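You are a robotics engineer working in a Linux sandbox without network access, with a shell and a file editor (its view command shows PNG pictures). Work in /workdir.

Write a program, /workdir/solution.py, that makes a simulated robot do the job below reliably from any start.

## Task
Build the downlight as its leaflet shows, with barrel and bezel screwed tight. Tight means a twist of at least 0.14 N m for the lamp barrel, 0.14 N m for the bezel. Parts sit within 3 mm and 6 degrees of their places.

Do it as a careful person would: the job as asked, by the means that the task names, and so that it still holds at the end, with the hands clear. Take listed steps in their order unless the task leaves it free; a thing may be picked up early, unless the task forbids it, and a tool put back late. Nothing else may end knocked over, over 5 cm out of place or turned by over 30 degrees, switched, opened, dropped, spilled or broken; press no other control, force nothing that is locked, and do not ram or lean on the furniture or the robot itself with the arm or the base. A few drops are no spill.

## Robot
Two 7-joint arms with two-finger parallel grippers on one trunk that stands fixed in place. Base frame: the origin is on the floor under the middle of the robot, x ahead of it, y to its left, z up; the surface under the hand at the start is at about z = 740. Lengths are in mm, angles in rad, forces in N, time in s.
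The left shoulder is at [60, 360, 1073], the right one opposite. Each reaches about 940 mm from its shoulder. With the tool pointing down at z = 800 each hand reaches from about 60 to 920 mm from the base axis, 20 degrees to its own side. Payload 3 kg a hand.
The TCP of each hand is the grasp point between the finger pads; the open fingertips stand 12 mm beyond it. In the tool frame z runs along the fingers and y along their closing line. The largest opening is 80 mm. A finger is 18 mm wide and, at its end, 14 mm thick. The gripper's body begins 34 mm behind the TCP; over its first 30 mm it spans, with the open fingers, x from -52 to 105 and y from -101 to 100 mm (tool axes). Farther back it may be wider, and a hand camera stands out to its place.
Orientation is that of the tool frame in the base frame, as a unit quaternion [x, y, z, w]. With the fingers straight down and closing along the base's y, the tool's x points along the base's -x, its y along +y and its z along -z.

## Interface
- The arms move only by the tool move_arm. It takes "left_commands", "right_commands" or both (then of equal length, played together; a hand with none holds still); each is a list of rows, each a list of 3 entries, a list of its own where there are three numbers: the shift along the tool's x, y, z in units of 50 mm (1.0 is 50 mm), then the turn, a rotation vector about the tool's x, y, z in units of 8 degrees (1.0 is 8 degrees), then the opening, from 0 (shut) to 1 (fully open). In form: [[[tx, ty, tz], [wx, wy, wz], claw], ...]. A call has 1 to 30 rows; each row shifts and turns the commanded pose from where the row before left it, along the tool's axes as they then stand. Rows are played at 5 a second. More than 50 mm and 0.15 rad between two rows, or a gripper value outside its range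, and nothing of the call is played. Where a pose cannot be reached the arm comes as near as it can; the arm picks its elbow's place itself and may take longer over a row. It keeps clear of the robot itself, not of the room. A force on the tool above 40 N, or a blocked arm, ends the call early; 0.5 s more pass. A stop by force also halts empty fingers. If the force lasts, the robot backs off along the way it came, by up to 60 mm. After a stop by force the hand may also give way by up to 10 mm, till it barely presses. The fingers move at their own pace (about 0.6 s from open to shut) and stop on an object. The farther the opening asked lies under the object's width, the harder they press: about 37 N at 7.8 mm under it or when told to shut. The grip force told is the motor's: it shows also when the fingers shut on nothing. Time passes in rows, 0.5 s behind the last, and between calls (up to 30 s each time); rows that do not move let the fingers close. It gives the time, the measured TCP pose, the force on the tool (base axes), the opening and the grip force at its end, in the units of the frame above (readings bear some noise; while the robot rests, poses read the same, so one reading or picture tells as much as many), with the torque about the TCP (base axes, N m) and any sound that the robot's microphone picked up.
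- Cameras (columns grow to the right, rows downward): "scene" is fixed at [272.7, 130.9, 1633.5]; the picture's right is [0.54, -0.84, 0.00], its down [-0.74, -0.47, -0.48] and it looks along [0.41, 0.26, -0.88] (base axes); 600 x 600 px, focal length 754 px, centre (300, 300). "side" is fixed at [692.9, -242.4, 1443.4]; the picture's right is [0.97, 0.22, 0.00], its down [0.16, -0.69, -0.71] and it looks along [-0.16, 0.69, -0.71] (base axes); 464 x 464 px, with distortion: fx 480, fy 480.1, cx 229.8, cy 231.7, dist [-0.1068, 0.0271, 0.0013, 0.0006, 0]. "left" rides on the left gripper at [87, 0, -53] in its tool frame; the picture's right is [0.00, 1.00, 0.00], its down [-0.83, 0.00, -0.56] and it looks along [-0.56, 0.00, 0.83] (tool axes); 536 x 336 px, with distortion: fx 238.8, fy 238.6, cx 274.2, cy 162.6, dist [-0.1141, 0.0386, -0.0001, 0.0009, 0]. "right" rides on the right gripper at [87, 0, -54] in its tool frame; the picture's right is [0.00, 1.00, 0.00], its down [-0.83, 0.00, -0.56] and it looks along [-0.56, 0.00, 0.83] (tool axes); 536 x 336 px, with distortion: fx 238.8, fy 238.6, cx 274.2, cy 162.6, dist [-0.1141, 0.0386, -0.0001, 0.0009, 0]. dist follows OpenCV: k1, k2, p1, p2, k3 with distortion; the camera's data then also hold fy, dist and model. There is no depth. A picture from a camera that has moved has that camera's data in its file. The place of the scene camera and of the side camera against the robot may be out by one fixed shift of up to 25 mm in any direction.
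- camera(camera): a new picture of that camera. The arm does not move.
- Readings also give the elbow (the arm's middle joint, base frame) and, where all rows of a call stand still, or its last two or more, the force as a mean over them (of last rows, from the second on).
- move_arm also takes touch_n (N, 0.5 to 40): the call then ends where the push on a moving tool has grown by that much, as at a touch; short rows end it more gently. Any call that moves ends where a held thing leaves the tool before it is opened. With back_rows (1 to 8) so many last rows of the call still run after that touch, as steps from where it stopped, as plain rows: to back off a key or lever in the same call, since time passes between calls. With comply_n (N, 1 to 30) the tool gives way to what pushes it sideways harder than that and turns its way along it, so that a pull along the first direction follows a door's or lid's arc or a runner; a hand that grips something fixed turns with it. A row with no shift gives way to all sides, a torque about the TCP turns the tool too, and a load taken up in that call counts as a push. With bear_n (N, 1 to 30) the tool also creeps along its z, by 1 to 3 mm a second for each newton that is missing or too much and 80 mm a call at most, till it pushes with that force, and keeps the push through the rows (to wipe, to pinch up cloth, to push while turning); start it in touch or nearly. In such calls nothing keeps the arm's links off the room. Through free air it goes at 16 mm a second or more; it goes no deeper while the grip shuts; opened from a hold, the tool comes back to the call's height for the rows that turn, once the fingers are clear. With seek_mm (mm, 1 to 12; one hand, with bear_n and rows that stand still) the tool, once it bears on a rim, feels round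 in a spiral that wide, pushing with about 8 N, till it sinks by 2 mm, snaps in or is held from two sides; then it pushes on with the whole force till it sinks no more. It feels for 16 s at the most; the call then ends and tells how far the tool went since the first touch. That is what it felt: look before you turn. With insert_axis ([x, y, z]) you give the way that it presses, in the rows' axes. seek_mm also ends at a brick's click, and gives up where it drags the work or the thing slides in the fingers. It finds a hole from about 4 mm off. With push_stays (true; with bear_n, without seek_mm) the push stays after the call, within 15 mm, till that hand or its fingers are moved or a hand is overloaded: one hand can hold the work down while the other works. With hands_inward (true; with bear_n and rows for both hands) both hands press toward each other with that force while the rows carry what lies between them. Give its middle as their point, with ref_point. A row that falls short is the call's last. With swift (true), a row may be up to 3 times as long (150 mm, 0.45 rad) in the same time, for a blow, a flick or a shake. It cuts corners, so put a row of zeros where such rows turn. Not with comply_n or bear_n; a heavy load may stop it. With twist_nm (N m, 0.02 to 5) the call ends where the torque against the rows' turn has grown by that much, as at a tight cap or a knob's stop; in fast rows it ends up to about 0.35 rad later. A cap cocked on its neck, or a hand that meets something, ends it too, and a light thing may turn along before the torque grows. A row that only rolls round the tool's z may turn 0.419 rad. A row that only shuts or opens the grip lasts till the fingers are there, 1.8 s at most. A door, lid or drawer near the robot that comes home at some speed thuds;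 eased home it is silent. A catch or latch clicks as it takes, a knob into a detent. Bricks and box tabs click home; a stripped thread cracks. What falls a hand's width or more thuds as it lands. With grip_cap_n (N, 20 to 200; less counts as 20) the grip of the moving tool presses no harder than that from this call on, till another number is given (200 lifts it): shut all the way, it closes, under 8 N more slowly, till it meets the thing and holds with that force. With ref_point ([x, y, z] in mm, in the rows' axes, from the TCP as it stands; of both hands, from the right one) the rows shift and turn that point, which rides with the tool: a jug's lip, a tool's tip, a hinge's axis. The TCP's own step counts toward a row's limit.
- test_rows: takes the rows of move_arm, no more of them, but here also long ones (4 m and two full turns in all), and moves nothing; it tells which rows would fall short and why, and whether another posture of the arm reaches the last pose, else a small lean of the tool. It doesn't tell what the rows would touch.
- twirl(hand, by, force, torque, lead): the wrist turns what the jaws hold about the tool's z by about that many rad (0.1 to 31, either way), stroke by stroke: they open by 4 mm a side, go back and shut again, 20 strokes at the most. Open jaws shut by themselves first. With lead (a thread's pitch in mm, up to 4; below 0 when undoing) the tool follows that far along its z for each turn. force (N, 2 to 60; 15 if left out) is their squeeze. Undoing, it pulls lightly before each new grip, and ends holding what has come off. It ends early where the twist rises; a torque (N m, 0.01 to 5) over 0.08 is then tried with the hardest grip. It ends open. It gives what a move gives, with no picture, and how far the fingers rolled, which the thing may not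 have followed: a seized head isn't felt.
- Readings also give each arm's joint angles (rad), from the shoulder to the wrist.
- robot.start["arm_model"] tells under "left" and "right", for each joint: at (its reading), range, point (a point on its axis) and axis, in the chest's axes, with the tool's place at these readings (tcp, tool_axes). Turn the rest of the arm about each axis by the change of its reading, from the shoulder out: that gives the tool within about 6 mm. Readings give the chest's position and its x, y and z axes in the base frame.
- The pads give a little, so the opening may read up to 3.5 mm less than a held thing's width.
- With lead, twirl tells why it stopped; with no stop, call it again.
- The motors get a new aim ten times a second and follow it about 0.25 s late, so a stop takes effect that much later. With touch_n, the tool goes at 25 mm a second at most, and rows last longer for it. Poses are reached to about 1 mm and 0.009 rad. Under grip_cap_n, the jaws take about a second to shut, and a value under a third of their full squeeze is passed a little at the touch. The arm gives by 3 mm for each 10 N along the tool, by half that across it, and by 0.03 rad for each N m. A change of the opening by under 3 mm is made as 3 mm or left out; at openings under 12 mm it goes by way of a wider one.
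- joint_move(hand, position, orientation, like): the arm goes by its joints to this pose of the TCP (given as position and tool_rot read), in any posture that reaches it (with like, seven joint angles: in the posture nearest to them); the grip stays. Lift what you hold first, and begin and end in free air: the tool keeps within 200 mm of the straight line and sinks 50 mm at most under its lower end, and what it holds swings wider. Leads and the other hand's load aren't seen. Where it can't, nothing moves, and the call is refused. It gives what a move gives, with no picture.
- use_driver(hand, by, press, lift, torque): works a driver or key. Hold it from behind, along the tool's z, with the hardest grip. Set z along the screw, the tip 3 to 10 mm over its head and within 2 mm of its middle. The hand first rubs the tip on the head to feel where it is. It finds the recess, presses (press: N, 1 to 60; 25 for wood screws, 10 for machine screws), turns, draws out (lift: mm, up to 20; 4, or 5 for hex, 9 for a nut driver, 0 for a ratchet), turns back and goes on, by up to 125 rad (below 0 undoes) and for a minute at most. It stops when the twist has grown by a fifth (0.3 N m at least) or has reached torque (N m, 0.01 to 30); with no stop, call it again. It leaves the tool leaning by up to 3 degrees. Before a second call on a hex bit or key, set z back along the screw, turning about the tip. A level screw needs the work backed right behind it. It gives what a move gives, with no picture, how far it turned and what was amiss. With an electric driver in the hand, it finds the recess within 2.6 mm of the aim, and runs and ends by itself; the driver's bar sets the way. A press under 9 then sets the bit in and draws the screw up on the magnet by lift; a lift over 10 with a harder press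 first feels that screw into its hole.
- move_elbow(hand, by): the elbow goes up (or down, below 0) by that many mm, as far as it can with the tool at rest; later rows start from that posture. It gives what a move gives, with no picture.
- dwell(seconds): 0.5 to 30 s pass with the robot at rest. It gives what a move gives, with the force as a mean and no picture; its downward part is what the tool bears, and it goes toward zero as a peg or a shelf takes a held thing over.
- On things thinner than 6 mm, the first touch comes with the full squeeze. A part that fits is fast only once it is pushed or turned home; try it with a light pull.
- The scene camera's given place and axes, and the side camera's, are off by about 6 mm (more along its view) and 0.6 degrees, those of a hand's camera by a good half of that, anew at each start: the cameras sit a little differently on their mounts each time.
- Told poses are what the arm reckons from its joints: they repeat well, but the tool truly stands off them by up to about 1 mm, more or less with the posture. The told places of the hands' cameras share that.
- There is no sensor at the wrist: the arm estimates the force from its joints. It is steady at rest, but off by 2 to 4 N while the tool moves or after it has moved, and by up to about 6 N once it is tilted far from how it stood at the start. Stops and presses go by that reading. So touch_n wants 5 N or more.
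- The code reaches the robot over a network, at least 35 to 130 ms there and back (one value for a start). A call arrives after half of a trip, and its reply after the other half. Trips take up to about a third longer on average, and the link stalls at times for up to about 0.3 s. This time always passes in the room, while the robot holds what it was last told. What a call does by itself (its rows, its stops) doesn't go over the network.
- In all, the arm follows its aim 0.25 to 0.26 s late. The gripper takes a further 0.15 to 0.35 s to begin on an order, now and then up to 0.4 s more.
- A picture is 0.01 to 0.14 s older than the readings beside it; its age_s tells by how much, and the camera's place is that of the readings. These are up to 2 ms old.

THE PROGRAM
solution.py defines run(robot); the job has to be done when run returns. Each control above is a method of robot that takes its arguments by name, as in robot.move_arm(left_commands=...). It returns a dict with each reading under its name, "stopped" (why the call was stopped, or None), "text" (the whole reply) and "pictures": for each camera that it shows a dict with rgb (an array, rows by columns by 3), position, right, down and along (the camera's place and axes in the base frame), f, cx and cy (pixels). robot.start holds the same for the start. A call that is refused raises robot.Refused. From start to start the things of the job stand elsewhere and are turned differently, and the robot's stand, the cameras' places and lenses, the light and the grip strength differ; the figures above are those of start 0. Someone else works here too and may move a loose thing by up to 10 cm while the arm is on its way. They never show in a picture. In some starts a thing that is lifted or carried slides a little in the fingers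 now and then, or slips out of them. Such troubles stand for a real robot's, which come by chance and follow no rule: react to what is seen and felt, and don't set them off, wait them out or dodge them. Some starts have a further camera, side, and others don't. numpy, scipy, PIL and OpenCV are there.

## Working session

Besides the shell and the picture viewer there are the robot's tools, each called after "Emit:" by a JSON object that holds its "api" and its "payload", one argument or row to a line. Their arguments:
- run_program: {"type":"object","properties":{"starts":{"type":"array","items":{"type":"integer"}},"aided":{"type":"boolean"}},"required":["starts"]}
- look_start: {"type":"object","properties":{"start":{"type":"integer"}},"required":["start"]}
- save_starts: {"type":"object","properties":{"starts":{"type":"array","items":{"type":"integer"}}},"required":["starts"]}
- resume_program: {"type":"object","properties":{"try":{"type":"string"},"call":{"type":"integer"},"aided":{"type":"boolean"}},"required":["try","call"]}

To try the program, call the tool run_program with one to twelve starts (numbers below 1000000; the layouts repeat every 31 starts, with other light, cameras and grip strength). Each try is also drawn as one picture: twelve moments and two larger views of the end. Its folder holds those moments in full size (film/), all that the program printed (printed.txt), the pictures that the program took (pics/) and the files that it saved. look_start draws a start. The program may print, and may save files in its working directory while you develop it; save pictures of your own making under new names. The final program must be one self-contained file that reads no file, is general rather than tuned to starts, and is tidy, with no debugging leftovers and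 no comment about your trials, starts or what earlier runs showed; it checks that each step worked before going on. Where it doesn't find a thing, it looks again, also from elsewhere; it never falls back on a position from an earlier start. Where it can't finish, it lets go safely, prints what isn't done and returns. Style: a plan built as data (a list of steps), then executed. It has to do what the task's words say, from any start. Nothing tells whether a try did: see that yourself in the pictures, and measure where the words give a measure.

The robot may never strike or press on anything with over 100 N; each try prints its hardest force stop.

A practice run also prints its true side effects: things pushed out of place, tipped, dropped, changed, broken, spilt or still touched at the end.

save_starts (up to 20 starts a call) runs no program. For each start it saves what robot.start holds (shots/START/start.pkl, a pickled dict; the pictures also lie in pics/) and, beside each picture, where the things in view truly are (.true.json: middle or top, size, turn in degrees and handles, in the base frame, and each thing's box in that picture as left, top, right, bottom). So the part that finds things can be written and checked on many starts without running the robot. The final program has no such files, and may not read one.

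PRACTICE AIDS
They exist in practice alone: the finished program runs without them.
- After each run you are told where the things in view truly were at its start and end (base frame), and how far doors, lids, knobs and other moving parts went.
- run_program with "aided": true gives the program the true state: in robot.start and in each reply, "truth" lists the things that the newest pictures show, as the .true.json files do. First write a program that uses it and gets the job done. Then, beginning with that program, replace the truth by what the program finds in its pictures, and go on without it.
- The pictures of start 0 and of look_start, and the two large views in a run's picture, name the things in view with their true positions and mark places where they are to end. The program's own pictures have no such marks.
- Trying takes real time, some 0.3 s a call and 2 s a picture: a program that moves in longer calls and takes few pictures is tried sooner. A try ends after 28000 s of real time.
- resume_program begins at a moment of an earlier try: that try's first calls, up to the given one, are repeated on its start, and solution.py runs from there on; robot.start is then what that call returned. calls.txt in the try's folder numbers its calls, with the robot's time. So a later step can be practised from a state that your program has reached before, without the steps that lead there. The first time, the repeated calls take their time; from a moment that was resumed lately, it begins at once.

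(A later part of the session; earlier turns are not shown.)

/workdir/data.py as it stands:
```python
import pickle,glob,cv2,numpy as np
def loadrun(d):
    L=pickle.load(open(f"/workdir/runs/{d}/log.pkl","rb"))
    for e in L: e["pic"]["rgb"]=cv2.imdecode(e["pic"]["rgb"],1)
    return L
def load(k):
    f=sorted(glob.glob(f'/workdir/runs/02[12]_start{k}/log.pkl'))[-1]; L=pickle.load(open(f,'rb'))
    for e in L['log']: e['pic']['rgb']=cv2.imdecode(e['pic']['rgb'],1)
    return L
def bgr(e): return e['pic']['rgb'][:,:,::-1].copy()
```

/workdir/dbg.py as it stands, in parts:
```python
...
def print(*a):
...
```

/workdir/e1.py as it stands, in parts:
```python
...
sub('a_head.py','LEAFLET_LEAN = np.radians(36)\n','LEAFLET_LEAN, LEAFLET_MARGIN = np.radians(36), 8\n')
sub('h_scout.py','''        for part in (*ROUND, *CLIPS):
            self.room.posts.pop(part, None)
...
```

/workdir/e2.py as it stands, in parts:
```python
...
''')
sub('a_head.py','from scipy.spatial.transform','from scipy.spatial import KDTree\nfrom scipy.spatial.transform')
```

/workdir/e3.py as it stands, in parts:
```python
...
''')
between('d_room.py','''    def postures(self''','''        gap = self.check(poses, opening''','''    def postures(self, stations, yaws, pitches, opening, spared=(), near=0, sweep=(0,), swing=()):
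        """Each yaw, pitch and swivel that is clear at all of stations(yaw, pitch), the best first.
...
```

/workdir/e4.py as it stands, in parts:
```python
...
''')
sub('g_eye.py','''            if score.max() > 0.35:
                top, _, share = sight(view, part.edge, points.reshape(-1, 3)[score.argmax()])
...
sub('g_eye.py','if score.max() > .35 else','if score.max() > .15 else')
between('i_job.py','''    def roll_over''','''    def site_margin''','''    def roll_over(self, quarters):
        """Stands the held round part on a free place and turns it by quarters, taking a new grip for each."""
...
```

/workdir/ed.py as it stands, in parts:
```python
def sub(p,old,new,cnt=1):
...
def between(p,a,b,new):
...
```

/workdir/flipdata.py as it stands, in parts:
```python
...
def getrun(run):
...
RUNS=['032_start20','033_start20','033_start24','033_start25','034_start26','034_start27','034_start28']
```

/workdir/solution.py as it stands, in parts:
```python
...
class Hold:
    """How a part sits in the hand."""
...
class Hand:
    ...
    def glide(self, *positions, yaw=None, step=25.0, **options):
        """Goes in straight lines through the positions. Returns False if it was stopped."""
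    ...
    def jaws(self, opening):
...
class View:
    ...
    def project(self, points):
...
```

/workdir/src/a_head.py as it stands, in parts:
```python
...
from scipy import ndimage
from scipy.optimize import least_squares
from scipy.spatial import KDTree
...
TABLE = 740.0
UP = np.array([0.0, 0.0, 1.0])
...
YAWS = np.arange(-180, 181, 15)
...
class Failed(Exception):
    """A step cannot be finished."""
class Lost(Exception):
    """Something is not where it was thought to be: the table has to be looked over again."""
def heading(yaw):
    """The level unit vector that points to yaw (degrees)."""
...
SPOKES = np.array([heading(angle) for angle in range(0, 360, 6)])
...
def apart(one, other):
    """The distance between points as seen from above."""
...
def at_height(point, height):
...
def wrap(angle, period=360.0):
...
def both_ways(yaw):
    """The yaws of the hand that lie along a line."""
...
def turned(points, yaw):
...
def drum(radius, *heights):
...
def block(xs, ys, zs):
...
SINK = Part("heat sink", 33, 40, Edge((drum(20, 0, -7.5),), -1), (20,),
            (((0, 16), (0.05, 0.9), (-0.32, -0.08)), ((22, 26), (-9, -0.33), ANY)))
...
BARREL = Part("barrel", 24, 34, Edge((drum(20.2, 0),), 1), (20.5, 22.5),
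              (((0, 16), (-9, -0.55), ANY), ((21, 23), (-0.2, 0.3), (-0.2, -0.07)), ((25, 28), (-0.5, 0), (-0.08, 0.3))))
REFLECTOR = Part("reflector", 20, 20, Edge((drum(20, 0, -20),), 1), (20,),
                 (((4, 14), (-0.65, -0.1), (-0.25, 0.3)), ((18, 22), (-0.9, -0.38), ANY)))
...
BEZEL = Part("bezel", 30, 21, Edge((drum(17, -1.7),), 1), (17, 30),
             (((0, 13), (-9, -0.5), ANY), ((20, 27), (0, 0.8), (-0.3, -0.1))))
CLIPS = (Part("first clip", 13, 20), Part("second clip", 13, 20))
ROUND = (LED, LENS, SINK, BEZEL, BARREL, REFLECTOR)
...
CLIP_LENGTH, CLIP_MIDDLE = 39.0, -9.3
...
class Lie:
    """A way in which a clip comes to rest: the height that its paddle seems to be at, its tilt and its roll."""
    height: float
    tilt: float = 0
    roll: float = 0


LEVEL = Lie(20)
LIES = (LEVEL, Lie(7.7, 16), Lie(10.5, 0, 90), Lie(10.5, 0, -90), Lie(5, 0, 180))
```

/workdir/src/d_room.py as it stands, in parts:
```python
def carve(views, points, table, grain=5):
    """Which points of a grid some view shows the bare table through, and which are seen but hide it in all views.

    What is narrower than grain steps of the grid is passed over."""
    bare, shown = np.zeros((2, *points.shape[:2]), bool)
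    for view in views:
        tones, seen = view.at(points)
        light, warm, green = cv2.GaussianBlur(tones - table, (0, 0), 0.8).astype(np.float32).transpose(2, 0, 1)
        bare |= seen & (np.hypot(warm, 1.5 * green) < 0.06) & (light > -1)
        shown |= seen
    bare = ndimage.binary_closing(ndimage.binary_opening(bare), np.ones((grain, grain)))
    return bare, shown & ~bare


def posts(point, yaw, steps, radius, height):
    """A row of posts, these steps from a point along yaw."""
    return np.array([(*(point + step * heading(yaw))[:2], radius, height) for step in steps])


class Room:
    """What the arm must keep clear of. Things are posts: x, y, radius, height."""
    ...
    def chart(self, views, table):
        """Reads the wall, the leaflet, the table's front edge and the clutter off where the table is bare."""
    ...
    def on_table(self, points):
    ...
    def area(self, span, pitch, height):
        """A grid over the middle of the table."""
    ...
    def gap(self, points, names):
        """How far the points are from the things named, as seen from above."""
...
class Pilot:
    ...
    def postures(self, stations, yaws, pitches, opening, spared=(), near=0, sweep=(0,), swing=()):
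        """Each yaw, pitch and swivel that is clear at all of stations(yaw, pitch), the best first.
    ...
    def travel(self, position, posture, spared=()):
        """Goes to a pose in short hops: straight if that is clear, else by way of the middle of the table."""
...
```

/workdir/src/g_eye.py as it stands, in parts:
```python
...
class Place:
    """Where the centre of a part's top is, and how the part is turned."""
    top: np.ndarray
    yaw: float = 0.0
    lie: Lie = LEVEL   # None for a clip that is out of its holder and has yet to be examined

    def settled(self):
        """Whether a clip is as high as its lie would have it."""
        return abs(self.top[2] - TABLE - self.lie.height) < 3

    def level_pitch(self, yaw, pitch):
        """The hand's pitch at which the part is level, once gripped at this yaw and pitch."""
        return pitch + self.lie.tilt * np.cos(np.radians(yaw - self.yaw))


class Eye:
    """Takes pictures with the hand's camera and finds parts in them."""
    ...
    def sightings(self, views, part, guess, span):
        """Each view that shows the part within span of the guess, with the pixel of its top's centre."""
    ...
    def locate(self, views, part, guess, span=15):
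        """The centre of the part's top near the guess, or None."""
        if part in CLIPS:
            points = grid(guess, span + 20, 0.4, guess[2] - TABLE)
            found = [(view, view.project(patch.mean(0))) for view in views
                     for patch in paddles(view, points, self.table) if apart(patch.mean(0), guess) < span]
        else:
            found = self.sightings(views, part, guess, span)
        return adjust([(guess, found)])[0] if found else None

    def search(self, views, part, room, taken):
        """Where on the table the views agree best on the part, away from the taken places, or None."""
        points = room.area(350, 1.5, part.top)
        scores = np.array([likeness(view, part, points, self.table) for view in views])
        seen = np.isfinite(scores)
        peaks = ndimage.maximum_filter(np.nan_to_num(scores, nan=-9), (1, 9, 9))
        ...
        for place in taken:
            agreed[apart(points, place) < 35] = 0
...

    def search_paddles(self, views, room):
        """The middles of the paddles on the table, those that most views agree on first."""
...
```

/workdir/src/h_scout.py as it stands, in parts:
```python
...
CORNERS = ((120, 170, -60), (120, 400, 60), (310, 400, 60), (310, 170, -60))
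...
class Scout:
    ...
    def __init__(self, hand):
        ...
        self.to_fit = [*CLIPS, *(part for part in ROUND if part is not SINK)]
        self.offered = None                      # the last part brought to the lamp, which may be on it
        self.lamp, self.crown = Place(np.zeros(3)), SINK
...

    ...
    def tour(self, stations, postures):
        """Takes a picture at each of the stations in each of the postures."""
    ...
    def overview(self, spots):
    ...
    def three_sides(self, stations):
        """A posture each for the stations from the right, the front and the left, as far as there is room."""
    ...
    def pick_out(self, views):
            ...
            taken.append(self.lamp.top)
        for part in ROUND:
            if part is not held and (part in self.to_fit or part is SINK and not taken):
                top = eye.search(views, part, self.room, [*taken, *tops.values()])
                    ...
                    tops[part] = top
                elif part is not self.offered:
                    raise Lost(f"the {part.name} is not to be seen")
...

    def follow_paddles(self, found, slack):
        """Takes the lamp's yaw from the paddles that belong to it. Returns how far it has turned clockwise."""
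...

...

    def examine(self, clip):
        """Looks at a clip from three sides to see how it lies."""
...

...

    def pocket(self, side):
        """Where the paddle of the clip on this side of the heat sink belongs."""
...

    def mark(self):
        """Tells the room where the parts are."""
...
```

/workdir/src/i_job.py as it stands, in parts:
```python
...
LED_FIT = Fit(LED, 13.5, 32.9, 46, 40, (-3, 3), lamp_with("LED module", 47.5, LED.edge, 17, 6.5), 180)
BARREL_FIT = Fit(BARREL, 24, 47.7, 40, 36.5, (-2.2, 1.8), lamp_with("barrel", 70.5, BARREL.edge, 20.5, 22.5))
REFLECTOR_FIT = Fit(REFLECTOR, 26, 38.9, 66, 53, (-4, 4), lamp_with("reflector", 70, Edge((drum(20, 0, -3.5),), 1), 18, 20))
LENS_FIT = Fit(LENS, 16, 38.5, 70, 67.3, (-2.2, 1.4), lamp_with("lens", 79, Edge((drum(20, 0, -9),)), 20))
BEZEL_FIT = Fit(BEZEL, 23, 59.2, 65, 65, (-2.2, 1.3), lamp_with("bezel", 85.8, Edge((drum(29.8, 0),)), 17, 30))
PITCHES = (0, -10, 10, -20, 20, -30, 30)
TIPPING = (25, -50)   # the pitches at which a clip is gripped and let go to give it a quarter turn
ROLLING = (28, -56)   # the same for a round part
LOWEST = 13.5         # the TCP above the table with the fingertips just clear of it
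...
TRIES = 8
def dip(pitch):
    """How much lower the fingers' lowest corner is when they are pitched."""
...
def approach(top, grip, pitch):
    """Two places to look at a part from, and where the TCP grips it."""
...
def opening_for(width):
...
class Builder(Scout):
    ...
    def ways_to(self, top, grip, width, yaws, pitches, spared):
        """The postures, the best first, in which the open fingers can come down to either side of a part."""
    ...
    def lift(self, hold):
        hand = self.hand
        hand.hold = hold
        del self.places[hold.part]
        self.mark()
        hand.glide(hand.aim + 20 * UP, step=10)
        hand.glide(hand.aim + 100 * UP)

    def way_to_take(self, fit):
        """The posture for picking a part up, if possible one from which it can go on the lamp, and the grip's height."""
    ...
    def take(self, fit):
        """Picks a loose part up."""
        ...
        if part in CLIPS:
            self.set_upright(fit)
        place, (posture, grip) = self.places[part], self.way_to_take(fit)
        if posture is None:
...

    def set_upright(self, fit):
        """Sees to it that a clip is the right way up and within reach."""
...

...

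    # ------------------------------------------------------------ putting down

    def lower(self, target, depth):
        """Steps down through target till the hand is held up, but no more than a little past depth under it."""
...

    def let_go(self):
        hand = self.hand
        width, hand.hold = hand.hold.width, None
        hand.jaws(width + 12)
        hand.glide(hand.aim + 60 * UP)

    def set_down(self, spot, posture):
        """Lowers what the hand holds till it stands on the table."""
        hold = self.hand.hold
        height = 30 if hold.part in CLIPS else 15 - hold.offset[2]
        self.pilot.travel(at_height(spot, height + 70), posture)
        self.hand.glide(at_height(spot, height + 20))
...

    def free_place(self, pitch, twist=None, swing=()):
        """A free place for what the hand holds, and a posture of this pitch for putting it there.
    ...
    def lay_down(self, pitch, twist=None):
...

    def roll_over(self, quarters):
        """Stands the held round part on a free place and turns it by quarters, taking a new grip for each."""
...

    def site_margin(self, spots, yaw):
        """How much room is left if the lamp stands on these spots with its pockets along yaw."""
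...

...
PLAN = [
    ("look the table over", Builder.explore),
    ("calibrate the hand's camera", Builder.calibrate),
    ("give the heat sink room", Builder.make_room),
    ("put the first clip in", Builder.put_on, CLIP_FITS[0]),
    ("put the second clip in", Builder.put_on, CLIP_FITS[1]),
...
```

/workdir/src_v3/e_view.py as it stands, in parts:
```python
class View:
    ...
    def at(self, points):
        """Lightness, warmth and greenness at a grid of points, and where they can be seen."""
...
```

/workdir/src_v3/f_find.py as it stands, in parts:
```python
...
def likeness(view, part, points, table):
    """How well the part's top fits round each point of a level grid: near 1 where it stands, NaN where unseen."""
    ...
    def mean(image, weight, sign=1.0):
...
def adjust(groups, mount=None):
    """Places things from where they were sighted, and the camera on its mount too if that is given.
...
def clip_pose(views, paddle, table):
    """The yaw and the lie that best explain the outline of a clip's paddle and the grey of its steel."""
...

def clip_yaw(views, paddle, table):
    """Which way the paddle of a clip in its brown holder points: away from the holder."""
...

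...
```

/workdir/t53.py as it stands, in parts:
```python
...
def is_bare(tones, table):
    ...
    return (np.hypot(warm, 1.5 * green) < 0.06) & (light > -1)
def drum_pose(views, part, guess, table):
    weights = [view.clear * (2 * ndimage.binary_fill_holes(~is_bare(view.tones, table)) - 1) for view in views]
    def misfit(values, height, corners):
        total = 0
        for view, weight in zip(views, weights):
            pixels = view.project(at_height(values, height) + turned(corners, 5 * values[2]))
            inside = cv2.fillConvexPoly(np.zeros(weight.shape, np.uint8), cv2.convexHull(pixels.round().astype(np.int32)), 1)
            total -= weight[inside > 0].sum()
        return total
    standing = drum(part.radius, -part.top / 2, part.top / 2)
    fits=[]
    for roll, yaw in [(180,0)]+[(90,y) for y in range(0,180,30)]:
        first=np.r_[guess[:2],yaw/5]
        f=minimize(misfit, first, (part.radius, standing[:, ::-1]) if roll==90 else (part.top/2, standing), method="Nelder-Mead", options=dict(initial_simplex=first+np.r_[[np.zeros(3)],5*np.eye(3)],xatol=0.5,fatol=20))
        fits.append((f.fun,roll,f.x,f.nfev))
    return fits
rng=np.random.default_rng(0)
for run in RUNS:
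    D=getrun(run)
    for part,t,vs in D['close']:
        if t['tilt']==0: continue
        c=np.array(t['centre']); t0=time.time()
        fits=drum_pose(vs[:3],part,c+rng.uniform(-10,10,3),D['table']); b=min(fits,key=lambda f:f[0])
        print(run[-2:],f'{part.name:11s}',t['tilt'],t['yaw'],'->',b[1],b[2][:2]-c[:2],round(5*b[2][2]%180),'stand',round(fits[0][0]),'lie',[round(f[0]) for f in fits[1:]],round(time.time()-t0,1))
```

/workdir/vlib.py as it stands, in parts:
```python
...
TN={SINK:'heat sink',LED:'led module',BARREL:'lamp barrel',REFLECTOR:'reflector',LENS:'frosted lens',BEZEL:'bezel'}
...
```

```bash
cd /workdir && cat > t54.py <<'EOF'
from flipdata import *
import vlib; vlib.print=lambda *a:None
from PIL import Image
ims=[]
for run in RUNS:
    D=getrun(run); table=D['table']; room=Room(700)
    eye=Eye(None); eye.table=table
    room.chart(D['first'],table)
    T0={(t['name'],tuple(t['centre'])):t for k in range(6) for t in D['L'][k]['truth']}.values()
    for p,n in TN.items():
        room.posts[p]=posts(np.array([t for t in T0 if t['name']==n][0]['centre'],float),0,[0],p.radius,p.top)
    found=eye.search_paddles(D['first'],room)[:2]
    for clip,paddle in zip(CLIPS,found):
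        yaw=clip_yaw(D['first'],paddle,table); room.posts[clip]=posts(paddle,yaw,(0,-18),13,23); room.posts['holder']=posts(paddle,yaw,range(-89,0,21),26,16)
    room.chart(D['first'],table)
    over={}
    for p,n in TN.items():
        ts=[t for t in D['truth'] if t['name']==n]
        if not ts: print('  unseen',n); room.posts.pop(p); continue
        if ts[0]['tilt']: over[p]=ts[0]; room.posts.pop(p)
        else: room.posts[p]=posts(np.array(ts[0]['centre'],float),0,[0],p.radius,p.top)
    views=D['over'][:4]
    print(run,len(room.posts['litter']),len(room.posts['clutter']),[(p.name,t['tilt'],t['centre']) for p,t in over.items()])
    points=room.area(350,2,5)
    hidden=carve(views,points,table)[1]&room.on_table(points)
    h0=hidden.copy()
    t0=time.time()
    for name in room.posts:
        hidden[hidden]=room.gap(points[hidden],[name])>5
    depth=2*ndimage.distance_transform_edt(ndimage.binary_fill_holes(hidden))
    ims.append(np.dstack([h0*255,hidden*255,hidden*255]).astype(np.uint8)[::-1,::-1])
    s=''
    for k in range(len(over)+2):
        i=np.unravel_index(depth.argmax(),depth.shape); s+=f' {points[i][:2].round()} r={depth[i]:.0f}'; depth[apart(points,points[i])<35]=0
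    print('   blobs',s,round(time.time()-t0,2))
    for p,t in over.items():
        pts=room.area(350,1.5,p.top)
        scores=np.array([likeness(v,p,pts,table) for v in views]); seen=np.isfinite(scores)
        peaks=ndimage.maximum_filter(np.nan_to_num(scores,nan=-9),(1,9,9))
        agreed=ndimage.uniform_filter((peaks*seen).sum(0)/(seen.sum(0)+0.3),5)*room.on_table(pts)
        for t2 in D['truth']:
            if t2['name'] in TN.values() and t2['name']!=TN[p]: agreed[apart(pts,t2['centre'])<35]=0
        b=pts.reshape(-1,3)[agreed.argmax()]
        print('   search',p.name,round(agreed.max(),2),'off',round(apart(b,t['centre'])))
ims.append(ims[0]*0)
Image.fromarray(np.vstack([np.hstack(ims[:4]),np.hstack(ims[4:])])).save('pics/t54.png')
EOF
python3 t54.py
```

```text
032_start20 413 99 [('LED module', 180, [481.0, 377.0, 744.0]), ('barrel', 180, [486.0, 226.0, 757.0]), ('lens', 180, [481.0, 451.0, 746.0])]
   blobs  [482. 450.] r=21 [480. 376.] r=16 [468. 226.] r=10 [464. -44.] r=9 [390. 116.] r=8 0.21
   search LED module 0.0 off 169
   search barrel 0.81 off 2
   search lens 0.82 off 3
033_start20 406 105 [('LED module', 180, [436.0, 252.0, 744.0]), ('barrel', 180, [536.0, 202.0, 757.0])]
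   blobs  [436. 252.] r=17 [524. 194.] r=10 [684. 116.] r=10 [388. 116.] r=8 0.13
   search LED module 0.0 off 321
   search barrel 0.83 off 2
033_start24 305 48 [('LED module', 180, [451.0, 404.0, 744.0]), ('barrel', 180, [629.0, 253.0, 757.0]), ('reflector', 180, [553.0, 327.0, 750.0])]
   blobs  [553. 328.] r=17 [451. 404.] r=16 [619. 244.] r=11 [389. 118.] r=7 [379.  82.] r=4 0.12
   search LED module 0.0 off 159
   search barrel 0.77 off 1
   search reflector 0.25 off 130
033_start25 313 73 [('LED module', 180, [540.0, 383.0, 744.0]), ('barrel', 180, [589.0, 452.0, 757.0]), ('reflector', 180, [497.0, 302.0, 750.0])]
   blobs  [498. 302.] r=16 [540. 382.] r=16 [582. 442.] r=11 [392. 166.] r=8 [458. 166.] r=6 0.11
   search LED module 0.0 off 237
   search barrel 0.81 off 2
   search reflector 0.23 off 5
034_start26 304 78 [('barrel', 90, [555.0, 185.0, 764.0]), ('reflector', 90, [529.0, 304.0, 760.0]), ('bezel', 180, [451.0, 217.0, 750.0])]
   blobs  [450. 218.] r=32 [556. 186.] r=18 [334.  66.] r=8 [526.  68.] r=8 [404.  68.] r=6 0.11
   search barrel 0.11 off 268
   search reflector 0.31 off 4
   search bezel 0.45 off 1
034_start27 444 113 [('barrel', 90, [596.0, 229.0, 764.0]), ('reflector', 90, [672.0, 146.0, 760.0]), ('bezel', 180, [499.0, 314.0, 750.0])]
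   blobs  [498. 314.] r=31 [596. 228.] r=18 [388.  66.] r=8 [462. -22.] r=8 [668. 152.] r=8 0.17
   search barrel 0.0 off 294
   search reflector 0.21 off 276
   search bezel 0.52 off 1
034_start28 284 0 [('barrel', 90, [748.0, 209.0, 764.0]), ('reflector', 90, [559.0, 118.0, 760.0])]
   blobs  [748. 208.] r=18 [554. 120.] r=14 [488.  66.] r=8 [482. 484.] r=4 0.1
   search barrel 0.0 off 338
   search reflector 0.24 off 262
```

View /workdir/pics/t54.png

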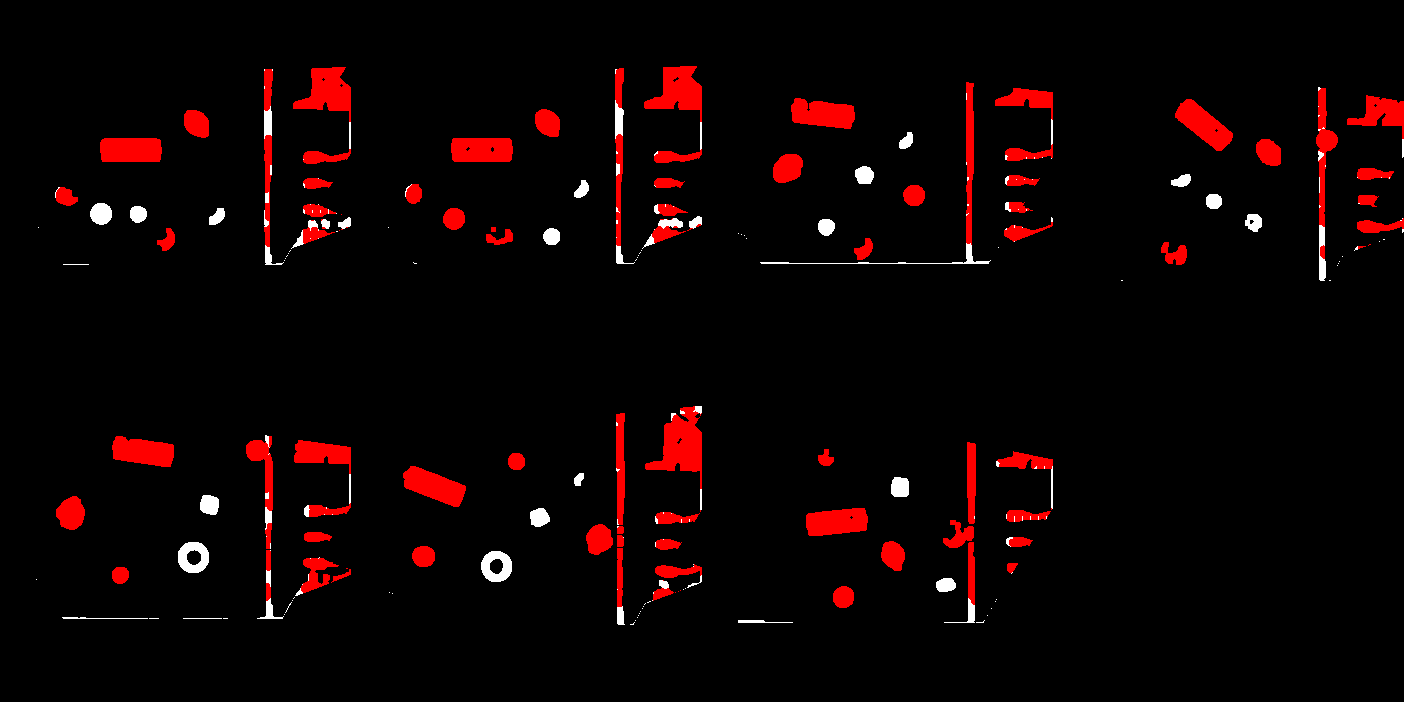

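```bash
cd /workdir && cat > t55.py <<'EOF'
from flipdata import *
import vlib; vlib.print=lambda *a:None
from PIL import Image
ims=[]
DK=float(sys.argv[1]); H=float(sys.argv[2])
for run in RUNS:
    D=getrun(run); table=D['table']; room=Room(700)
    eye=Eye(None); eye.table=table
    room.chart(D['first'],table)
    T0={(t['name'],tuple(t['centre'])):t for k in range(6) for t in D['L'][k]['truth']}.values()
    for p,n in TN.items():
        room.posts[p]=posts(np.array([t for t in T0 if t['name']==n][0]['centre'],float),0,[0],p.radius,p.top)
    found=eye.search_paddles(D['first'],room)[:2]
    for clip,paddle in zip(CLIPS,found):
        yaw=clip_yaw(D['first'],paddle,table); room.posts[clip]=posts(paddle,yaw,(0,-18),13,23); room.posts['holder']=posts(paddle,yaw,range(-89,0,21),26,16)
    room.chart(D['first'],table)
    over={}
    for p,n in TN.items():
        ts=[t for t in D['truth'] if t['name']==n]
        if ts[0]['tilt']: over[p]=ts[0]; room.posts.pop(p)
        else: room.posts[p]=posts(np.array(ts[0]['centre'],float),0,[0],p.radius,p.top)
    views=D['over'][:4]
    points=room.area(350,3,H)
    hid,shown=0,0
    for v in views:
        tones,seen=v.at(points); light,warm,green=(tones-table).transpose(2,0,1)
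        hid=hid+seen*((np.hypot(warm,1.5*green)>0.06)|(light<DK)); shown=shown+seen
    cover=(hid/(shown+0.3))**2*room.on_table(points)
    h0=cover.copy()
    m=cover>0
    for name in room.posts:
        m[m]=room.gap(points[m],[name])>3
    cover*=m
    score=ndimage.gaussian_filter(cover,3.5)
    ims.append(cv2.resize(np.dstack([h0*255,cover*255,cover*255]).astype(np.uint8)[::-1,::-1],(350,350)))
    s=''
    for k in range(len(over)+2):
        i=np.unravel_index(score.argmax(),score.shape)
        nm=[f'{p.name}{t["tilt"]}/{apart(points[i],t["centre"]):.0f}' for p,t in over.items() if apart(points[i],t['centre'])<35]
        s+=f' {nm or points[i][:2].round()} {score[i]:.2f}'; score[apart(points,points[i])<55]=0
    print(run[-2:],len(over),s)
ims.append(ims[0]*0)
Image.fromarray(np.vstack([np.hstack(ims[:4]),np.hstack(ims[4:])])).save('pics/t54.png')
EOF
python3 t55.py -1 15; echo; python3 t55.py -0.8 12;echo; python3 t55.py -0.6 12
```

```text
20 3  ['lens180/5'] 0.70 ['barrel180/11'] 0.67 ['LED module180/4'] 0.58 [667. 120.] 0.38 [460.  36.] 0.32
20 2  ['barrel180/12'] 0.66 ['LED module180/6'] 0.57 [664. 120.] 0.35 [463.  33.] 0.32
24 3  ['reflector180/1'] 0.73 ['barrel180/12'] 0.55 ['LED module180/4'] 0.55 [383. 210.] 0.32 [383. 372.] 0.31
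25 3  ['barrel180/5'] 0.72 ['reflector180/3'] 0.66 ['LED module180/2'] 0.58 [404. 169.] 0.28 [629. 172.] 0.23
26 3  ['barrel90/4'] 0.77 ['bezel180/19'] 0.57 ['reflector90/2'] 0.57 [531.  72.] 0.31 [345.  72.] 0.25
27 3  ['barrel90/1'] 0.79 ['bezel180/18'] 0.56 ['reflector90/1'] 0.53 [459.  -9.] 0.28 [801. -30.] 0.28
28 2  ['barrel90/1'] 0.80 ['reflector90/3'] 0.54 [496.  69.] 0.28 [484. 501.] 0.25

20 3  ['lens180/3'] 0.73 ['barrel180/11'] 0.68 ['LED module180/4'] 0.62 [664. 117.] 0.33 [460.  30.] 0.30
20 2  ['barrel180/12'] 0.68 ['LED module180/3'] 0.62 [673. 117.] 0.36 [463.  27.] 0.33
24 3  ['reflector180/1'] 0.76 ['barrel180/9'] 0.62 ['LED module180/4'] 0.58 [380. 204.] 0.29 [380. 378.] 0.28
25 3  ['barrel180/6'] 0.73 ['reflector180/3'] 0.70 ['LED module180/2'] 0.62 [398. 169.] 0.26 [632. 169.] 0.20
26 3  ['barrel90/4'] 0.77 ['bezel180/19'] 0.60 ['reflector90/2'] 0.56 [531.  69.] 0.32 [345.  69.] 0.26
27 3  ['barrel90/1'] 0.79 ['bezel180/19'] 0.58 ['reflector90/1'] 0.58 [801. -30.] 0.26 [396.  69.] 0.25
28 2  ['barrel90/1'] 0.80 ['reflector90/2'] 0.58 [499.  69.] 0.25 [805.  15.] 0.20

20 3  ['barrel180/5'] 0.77 ['lens180/3'] 0.73 ['LED module180/4'] 0.62 [673. 570.] 0.43 [664. 117.] 0.33
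20 2  ['barrel180/4'] 0.79 ['LED module180/3'] 0.62 [673. 117.] 0.36 [463.  27.] 0.33
24 3  ['reflector180/1'] 0.78 ['barrel180/1'] 0.73 [683. 567.] 0.62 ['LED module180/4'] 0.59 [488. 567.] 0.58
25 3  ['barrel180/5'] 0.79 ['reflector180/3'] 0.75 ['LED module180/2'] 0.62 [398. 169.] 0.26 [740. 133.] 0.21
26 3  ['barrel90/4'] 0.78 ['bezel180/16'] 0.63 ['reflector90/6'] 0.59 [531. 516.] 0.38 [531.  69.] 0.32
27 3  ['barrel90/2'] 0.81 ['bezel180/17'] 0.68 ['reflector90/4'] 0.67 [684. 519.] 0.61 [513. 525.] 0.42
28 2  ['barrel90/4'] 0.81 ['reflector90/2'] 0.62 [583. 525.] 0.29 [817.  24.] 0.25
```

View /workdir/pics/t54.png

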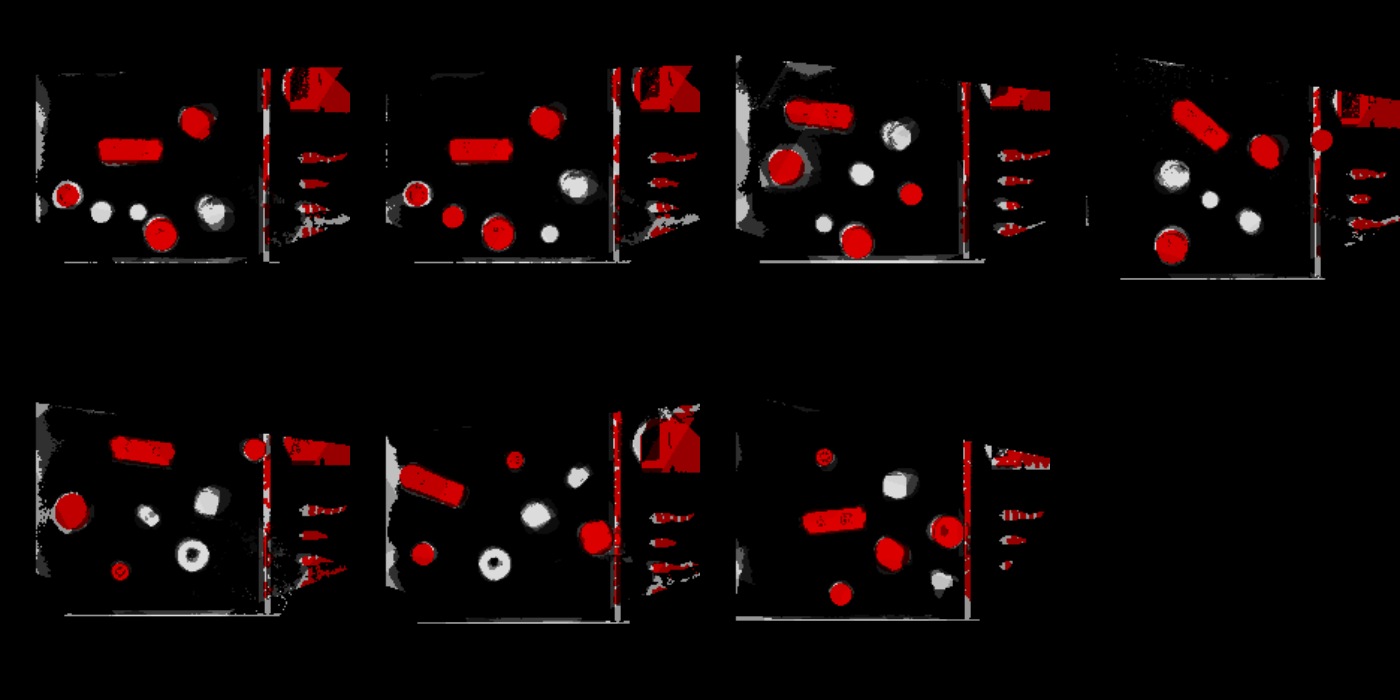

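```bash
cd /workdir && cp -r src src_v4 && cat > e5.py <<'EOF'
from ed import *
sub('a_head.py','from scipy.optimize import least_squares','from scipy.optimize import least_squares, minimize')
sub('a_head.py','''    """A way in which a clip comes to rest: the height that its paddle seems to be at, its tilt and its roll."""''',
'''    """A way in which a part comes to rest: the height that a clip's paddle seems to be at, the tilt and the roll."""''')
sub('a_head.py','''Lie(5, 0, 180))
''','''Lie(5, 0, 180))
ON_ITS_SIDE, UPSIDE_DOWN = Lie(0, 0, 90), Lie(0, 0, 180)
''')
between('d_room.py','def carve(','def posts(','''def is_bare(tones):
    """Whether these tones, counted from the table's, are those of the table in light or in shade."""
    light, warm, green = tones.transpose(2, 0, 1)
    return (np.hypot(warm, 1.5 * green) < 0.06) & (light > -1)


def carve(views, points, table, grain=5):
    """Which points of a grid some view shows the bare table through, and which are seen but hide it in all views.

    What is narrower than grain steps of the grid is passed over."""
    bare, shown = np.zeros((2, *points.shape[:2]), bool)
    for view in views:
        tones, seen = view.at(points)
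        bare |= seen & is_bare(cv2.GaussianBlur(tones - table, (0, 0), 0.8))
        shown |= seen
    bare = ndimage.binary_closing(ndimage.binary_opening(bare), np.ones((grain, grain)))
    return bare, shown & ~bare


''')
sub('f_find.py','def clip_yaw(','''def drum_pose(views, part, guess, table):
    """The place, the yaw and the lie in which a round part that is not upright best covers what hides the table."""
    weights = [view.clear * (2 * ndimage.binary_fill_holes(~is_bare(view.tones - table)) - 1) for view in views]

    def misfit(values, corners):
        total = 0
        for view, weight in zip(views, weights):
            pixels = view.project(at_height(values, 0) + turned(corners, 5 * values[2])).round().astype(np.int32)
            total -= (weight * cv2.fillConvexPoly(np.zeros(weight.shape, np.uint8), cv2.convexHull(pixels), 1)).sum()
        return total

    shapes = {UPSIDE_DOWN: drum(part.radius, 0, part.top),
              ON_ITS_SIDE: drum(part.radius, -part.top / 2, part.top / 2)[:, ::-1] + part.radius * UP}
    fits = []
    for lie, yaw in product(shapes, range(0, 180, 30)):
        simplex = np.r_[guess[:2], yaw / 5] + 5 * np.eye(4, 3)
        options = {"initial_simplex": simplex, "xatol": 0.5, "fatol": 20}
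        fits.append((minimize(misfit, simplex[0], (shapes[lie],), "Nelder-Mead", options=options), lie))
    best, lie = min(fits, key=lambda fit: fit[0].fun)
    return at_height(best.x, part.top), 5 * best.x[2], lie


def sharpness(views, top, radius):
    """How much the pictures change across a circle round a part's top."""
    ring = top + np.multiply.outer([radius - 0.25, radius + 0.25], SPOKES)
    return np.mean([np.median(np.linalg.norm(np.subtract(*view.at(ring)[0]), axis=-1)) for view in views])


def clip_yaw(''')
sub('g_eye.py',"None for a clip that is out of its holder and has yet to be examined","None for a part that may have fallen and has yet to be examined")
sub('g_eye.py','    def search(self,','''    def place_of(self, views, part, guess):
        """Where a part near the guess is and how it lies, or None."""
        if part in CLIPS:
            paddle = self.locate(views, part, guess, 22)
            return None if paddle is None else Place(paddle, *clip_pose(views, paddle, self.table))
        found = self.sightings(views, part, guess, 22)
        top = adjust([(guess, found)])[0]
        mouth_up = part is BARREL and sharpness(views, top, 23.8) > sharpness(views, top, 22.2)
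        print("   upright?", len(found), len(views), top - guess, mouth_up)  #DBG
        if len(found) > len(views) / 2 and abs(top[2] - guess[2]) < 2 and not mouth_up:
            return Place(at_height(top, part.top))
        return Place(*drum_pose(views, part, top, self.table))

    def search(self,''')
sub('g_eye.py','    def search_paddles(','''    def search_stray(self, views, room):
        """Where something that the room does not know of hides the table, or None."""
        points = room.area(350, 3, 14)
        looks = [view.at(points) for view in views]
        hidden = sum(seen & ~is_bare(tones - self.table) for tones, seen in looks)
        share = hidden / (sum(seen for _, seen in looks) + 0.3) * room.on_table(points)
        for name in room.posts:
            share[share > 0] *= room.gap(points[share > 0], [name]) > 3
        bulk = ndimage.gaussian_filter(share ** 2, 3.5)
        print("   stray", round(bulk.max(), 2), points.reshape(-1, 3)[bulk.argmax()])  #DBG
        return points.reshape(-1, 3)[bulk.argmax()] if bulk.max() > 0.45 else None

    def search_paddles(''')
sub('h_scout.py','''        self.offered = None ''','''        self.lifted = None                       # the last part picked up, which may have fallen over
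        self.offered = None ''')
sub('h_scout.py','''        for part in ROUND:
            if part is not held''','''        for part in sorted(ROUND, key=lambda part: part is self.lifted):
            if part is not held''')
sub('h_scout.py','elif part is not self.offered:','elif part is not self.lifted or part is SINK:')
sub('h_scout.py','''        self.mark()
        print("survey",''','''        self.mark()
        if self.lifted in ROUND and self.lifted in self.to_fit and not held:
            self.trace(views, self.lifted)
        print("survey",''')
sub('h_scout.py','    def follow_paddles(','''    def trace(self, views, part):
        """Finds a round part that has left the hand, whichever way up it is, unless it may be on the lamp."""
        spot = self.places[part].top if part in self.places else self.eye.search_stray(views, self.room)
        if spot is not None:
            self.places[part] = Place(at_height(spot, part.top), 0, None)
            self.mark()
        elif part is not self.offered:
            raise Lost(f"the {part.name} is not to be seen")

    def follow_paddles(''')
between('h_scout.py','    def examine(','    def pocket(','''    def examine(self, part):
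        """Looks at a part from three sides to see how it lies."""
        def stations(yaw, _):
            return [guess + 75 * UP + 25 * heading(yaw)]

        guess = self.places[part].top
        views = self.tour(stations, self.three_sides(stations))
        if not views:
            raise Failed(f"the {part.name} is out of reach")
        place = self.eye.place_of(views, part, guess)
        print("examined", part.name, place)  #DBG
        if place is None:
            raise Lost(f"the {part.name} is not where it was")
        self.places[part] = place
        self.mark()

''')
sub('i_job.py','''        hand.hold = hold
        del self.places''','''        hand.hold, self.lifted = hold, hold.part
        del self.places''')
sub('i_job.py','''        if part in CLIPS:
            self.set_upright(fit)
        place,''','''        self.set_upright(fit)
        place,''')
between('i_job.py','    def set_upright(','    # ------------------------------------------------------------ putting down','''    # ------------------------------------------------------------ what has fallen over

    def set_upright(self, fit):
        """Sees to it that a part is the right way up, and that a clip is within reach."""
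        part = fit.part
        for _ in range(TRIES):
            if self.places[part].lie is None:
                self.examine(part)
            place = self.places[part]
            if part in CLIPS and (place.lie.roll or not place.settled() or self.way_to_take(fit)[0] is None):
                self.shift_clip(fit)
            elif place.lie.roll:
                self.turn_over(fit)
            else:
                return
            self.places[part] = Place(at_height(self.hand.position, 7 if part in CLIPS else part.top), 0, None)
            self.mark()
        raise Failed(f"the {part.name} does not turn the right way up")

    def seize(self, part, ways):
        """Picks a part up in the first of the ways that there is room for. Returns its number.

        A way is a point over the grip, the grip's height and width, and the yaws and pitches that will do."""
        hand = self.hand
        for spared, (number, (top, grip, width, yaws, pitches)) in product([(part,), (part, "holder")], enumerate(ways)):
            for posture in self.ways_to(top, grip, width, yaws, pitches, spared)[:1]:
                print("seize", part.name, number, posture, width, grip)  #DBG
                _, over, point = approach(top, grip, posture[1])
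                hand.jaws(opening_for(width))
                self.pilot.travel(over, posture)
                self.grip(part, point, posture[0], 5, width + 6)
                self.lift(Hold(part, hand.width, block((-30, 30), (-30, 30), (-5, 30)), offset=-grip * UP))
                return number
        raise Failed(f"the {part.name} is out of reach")

    def shift_clip(self, fit):
        """Carries a clip to a free place, with a quarter turn about its length if it needs one and there is room."""
        hand, place = self.hand, self.places[fit.part]
        roll = place.lie.roll
        height = 0 if place.settled() and place.lie is not LEVEL else place.top[2] - TABLE
        by_ends = place.top + CLIP_MIDDLE * heading(place.yaw), max(LOWEST, height + 9), CLIP_LENGTH
        by_sides = place.top, max(LOWEST, height + 2), fit.width
        askew = by_ends[0], by_sides[1], CLIP_LENGTH - 4
        crosswise = both_ways(place.yaw + 90)
        legward = [yaw for yaw in crosswise if roll == 180 or abs(wrap(yaw - place.yaw - roll)) < 1]
        ways = [(*by_ends, legward, TIPPING[:1]), (*by_sides, both_ways(place.yaw), PITCHES),
                (*by_ends, crosswise, PITCHES), (*askew, YAWS[np.abs(wrap(YAWS - place.yaw, 180)) < 55], PITCHES)]
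        if self.seize(fit.part, ways) == 0:
            self.lay_down(TIPPING[1], 0)
        else:
            self.lay_down(hand.pitch, place.yaw + (-90 if roll < 0 else 90) - hand.yaw)

    def turn_over(self, fit):
        """Rolls a round part over on a free place, or only carries it there if it has to be taken by its ends."""
        part, place = fit.part, self.places[fit.part]
        if place.lie is UPSIDE_DOWN:
            # The bezel is held above its flange, and it tips upright by itself after a quarter turn.
            grips = [part.top] if part is BEZEL else [max(LOWEST, part.top / 2), part.radius]
            ways = [(place.top, grips[0], fit.width, YAWS, PITCHES)]
        else:
            grips = [part.radius]
            ways = [(place.top, grips[0], width, both_ways(place.yaw + turn), PITCHES)
                    for width, turn in ((fit.width, 0), (part.top, 90))]
        if self.seize(part, ways) == 0:
            self.roll_over(grips)
        else:
            self.lay_down(self.hand.pitch)

    def roll_over(self, grips):
        """Stands the held part on a free place and gives it a quarter turn from a new grip at each of these heights."""
        hand, hold = self.hand, self.hand.hold
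        part, low = hold.part, LOWEST + dip(ROLLING[0])
        spot, posture = self.free_place(hand.pitch, swing=ROLLING)
        yaw, _, swivel = posture
        self.set_down(spot, posture)
        for grip in grips:
            self.let_go(24)
            self.pilot.travel(at_height(spot, 75), [yaw, ROLLING[0], swivel])
            self.grip(part, at_height(spot, max(low, grip)), yaw, hold.width - 3, hold.width + 3)
            hand.hold = hold
            hand.glide(at_height(spot, 60))
            self.pilot.travel(at_height(spot, 60), [yaw, ROLLING[1], swivel])
            self.lower(at_height(spot, part.radius + 9), part.radius + 14 - low)
        self.let_go(24)

''')
between('i_job.py','    def roll_over(self, quarters)','    def site_margin(','')
sub('i_job.py','''    def let_go(self):''','''    def let_go(self, spare=12):''')
sub('i_job.py','hand.jaws(width + 12)','hand.jaws(width + spare)')
sub('i_job.py','''        hold = self.hand.hold
        height = 30 if hold.part in CLIPS else 15 - hold.offset[2]
''','''        height = 15 - self.hand.hold.offset[2]
''')
EOF
python3 e5.py && cat > exp_over.py <<'EOF'


def _invert_bezel(b):
    hand = b.hand
    hold = hand.hold
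    spots = b.room.area(250, 25, 0).reshape(-1, 3)
    margin = np.minimum(b.room.margin(spots), b.room.gap(spots, b.room.posts) - 60)
    for spot in spots[np.argsort(-margin)[:40]]:
        ps = b.pilot.postures(lambda y, p: [at_height(spot, 66 if p < 0 else 17)], YAWS, [hand.pitch], 70, swing=(28, -90))
        if len(ps):
            break
    yaw, _, swivel = ps[0]
    b.set_down(spot, ps[0])
    b.let_go()
    b.pilot.travel(at_height(spot, 75), [yaw, 28, swivel])
    b.grip(BEZEL, at_height(spot, 17), yaw, 50, 70)
    hand.hold = hold
    hand.glide(at_height(spot, 90))
    b.pilot.travel(at_height(spot, 90), [yaw, -89, swivel])
    b.pilot.travel(at_height(spot, 66), [yaw, -89, swivel])
    hand.hold = None
    hand.jaws(80)
    b.pilot.travel(at_height(spot, 130), [yaw, -89, swivel])
    b.pilot.travel(at_height(spot, 150), [yaw, 0, swivel])


_done = set()


def _spoil(b, fit):
    part = fit.part
    if part in _done:
        b.set_upright(fit)
        print("RIGHTED", part.name, b.places[part])
        return
    b.take(fit)
    _done.add(part)
    side = int(b.hand.robot.start["right_position"][1] * 10) % 2 and part in (BARREL, REFLECTOR)
    print("FLIP", part.name, "side" if side else "over")
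    if part is BEZEL:
        _invert_bezel(b)
    else:
        b.roll_over([part.top / 2, part.radius][:1 if side else 2])
    raise Lost("overturned on purpose")


def _end(b):
    b.overview(CORNERS[:2])
    raise Failed("experiment over")


PLAN[2:] = [("flip", _spoil, fit) for fit in (LED_FIT, BARREL_FIT, REFLECTOR_FIT, LENS_FIT, BEZEL_FIT)] + [("end", _end)]
EOF
./build.sh exp_over.py dbg.py; python3 -m pyflakes solution.py 2>/dev/null | head; cat sm2.sh
```

```text
1665 solution.py
#!/bin/bash
# short summary of a run
echo "#### $1"
grep -v '^     sight\|search\|^       \|^survey\|^     pic\|seen\|paddle\|yaw [-0-9.]*$\|grip\|  lamp\|moved\|turned\|^==' runs/$1/out.txt | sed 's/Place(top=array//; s/  */ /g' | awk '/^ feel/{printf "{%s,%s:%s}", $2,$3,$4; next} /^ slide/{ if ($2>0.9||$2<-0.9||$3<0.3) printf "<s%s %s>", $2,$3; next} /^stroke/{printf "%s ", $2; next} /^put/{printf "put "; next} /^take/{printf "\n%s ", $0; next} /^tighten/{printf "T%s:%s/%s ", $2,$3,$5; next} /^screw/{printf "\n%s ", $0; next} {print substr($0,1,170)}'; echo
```

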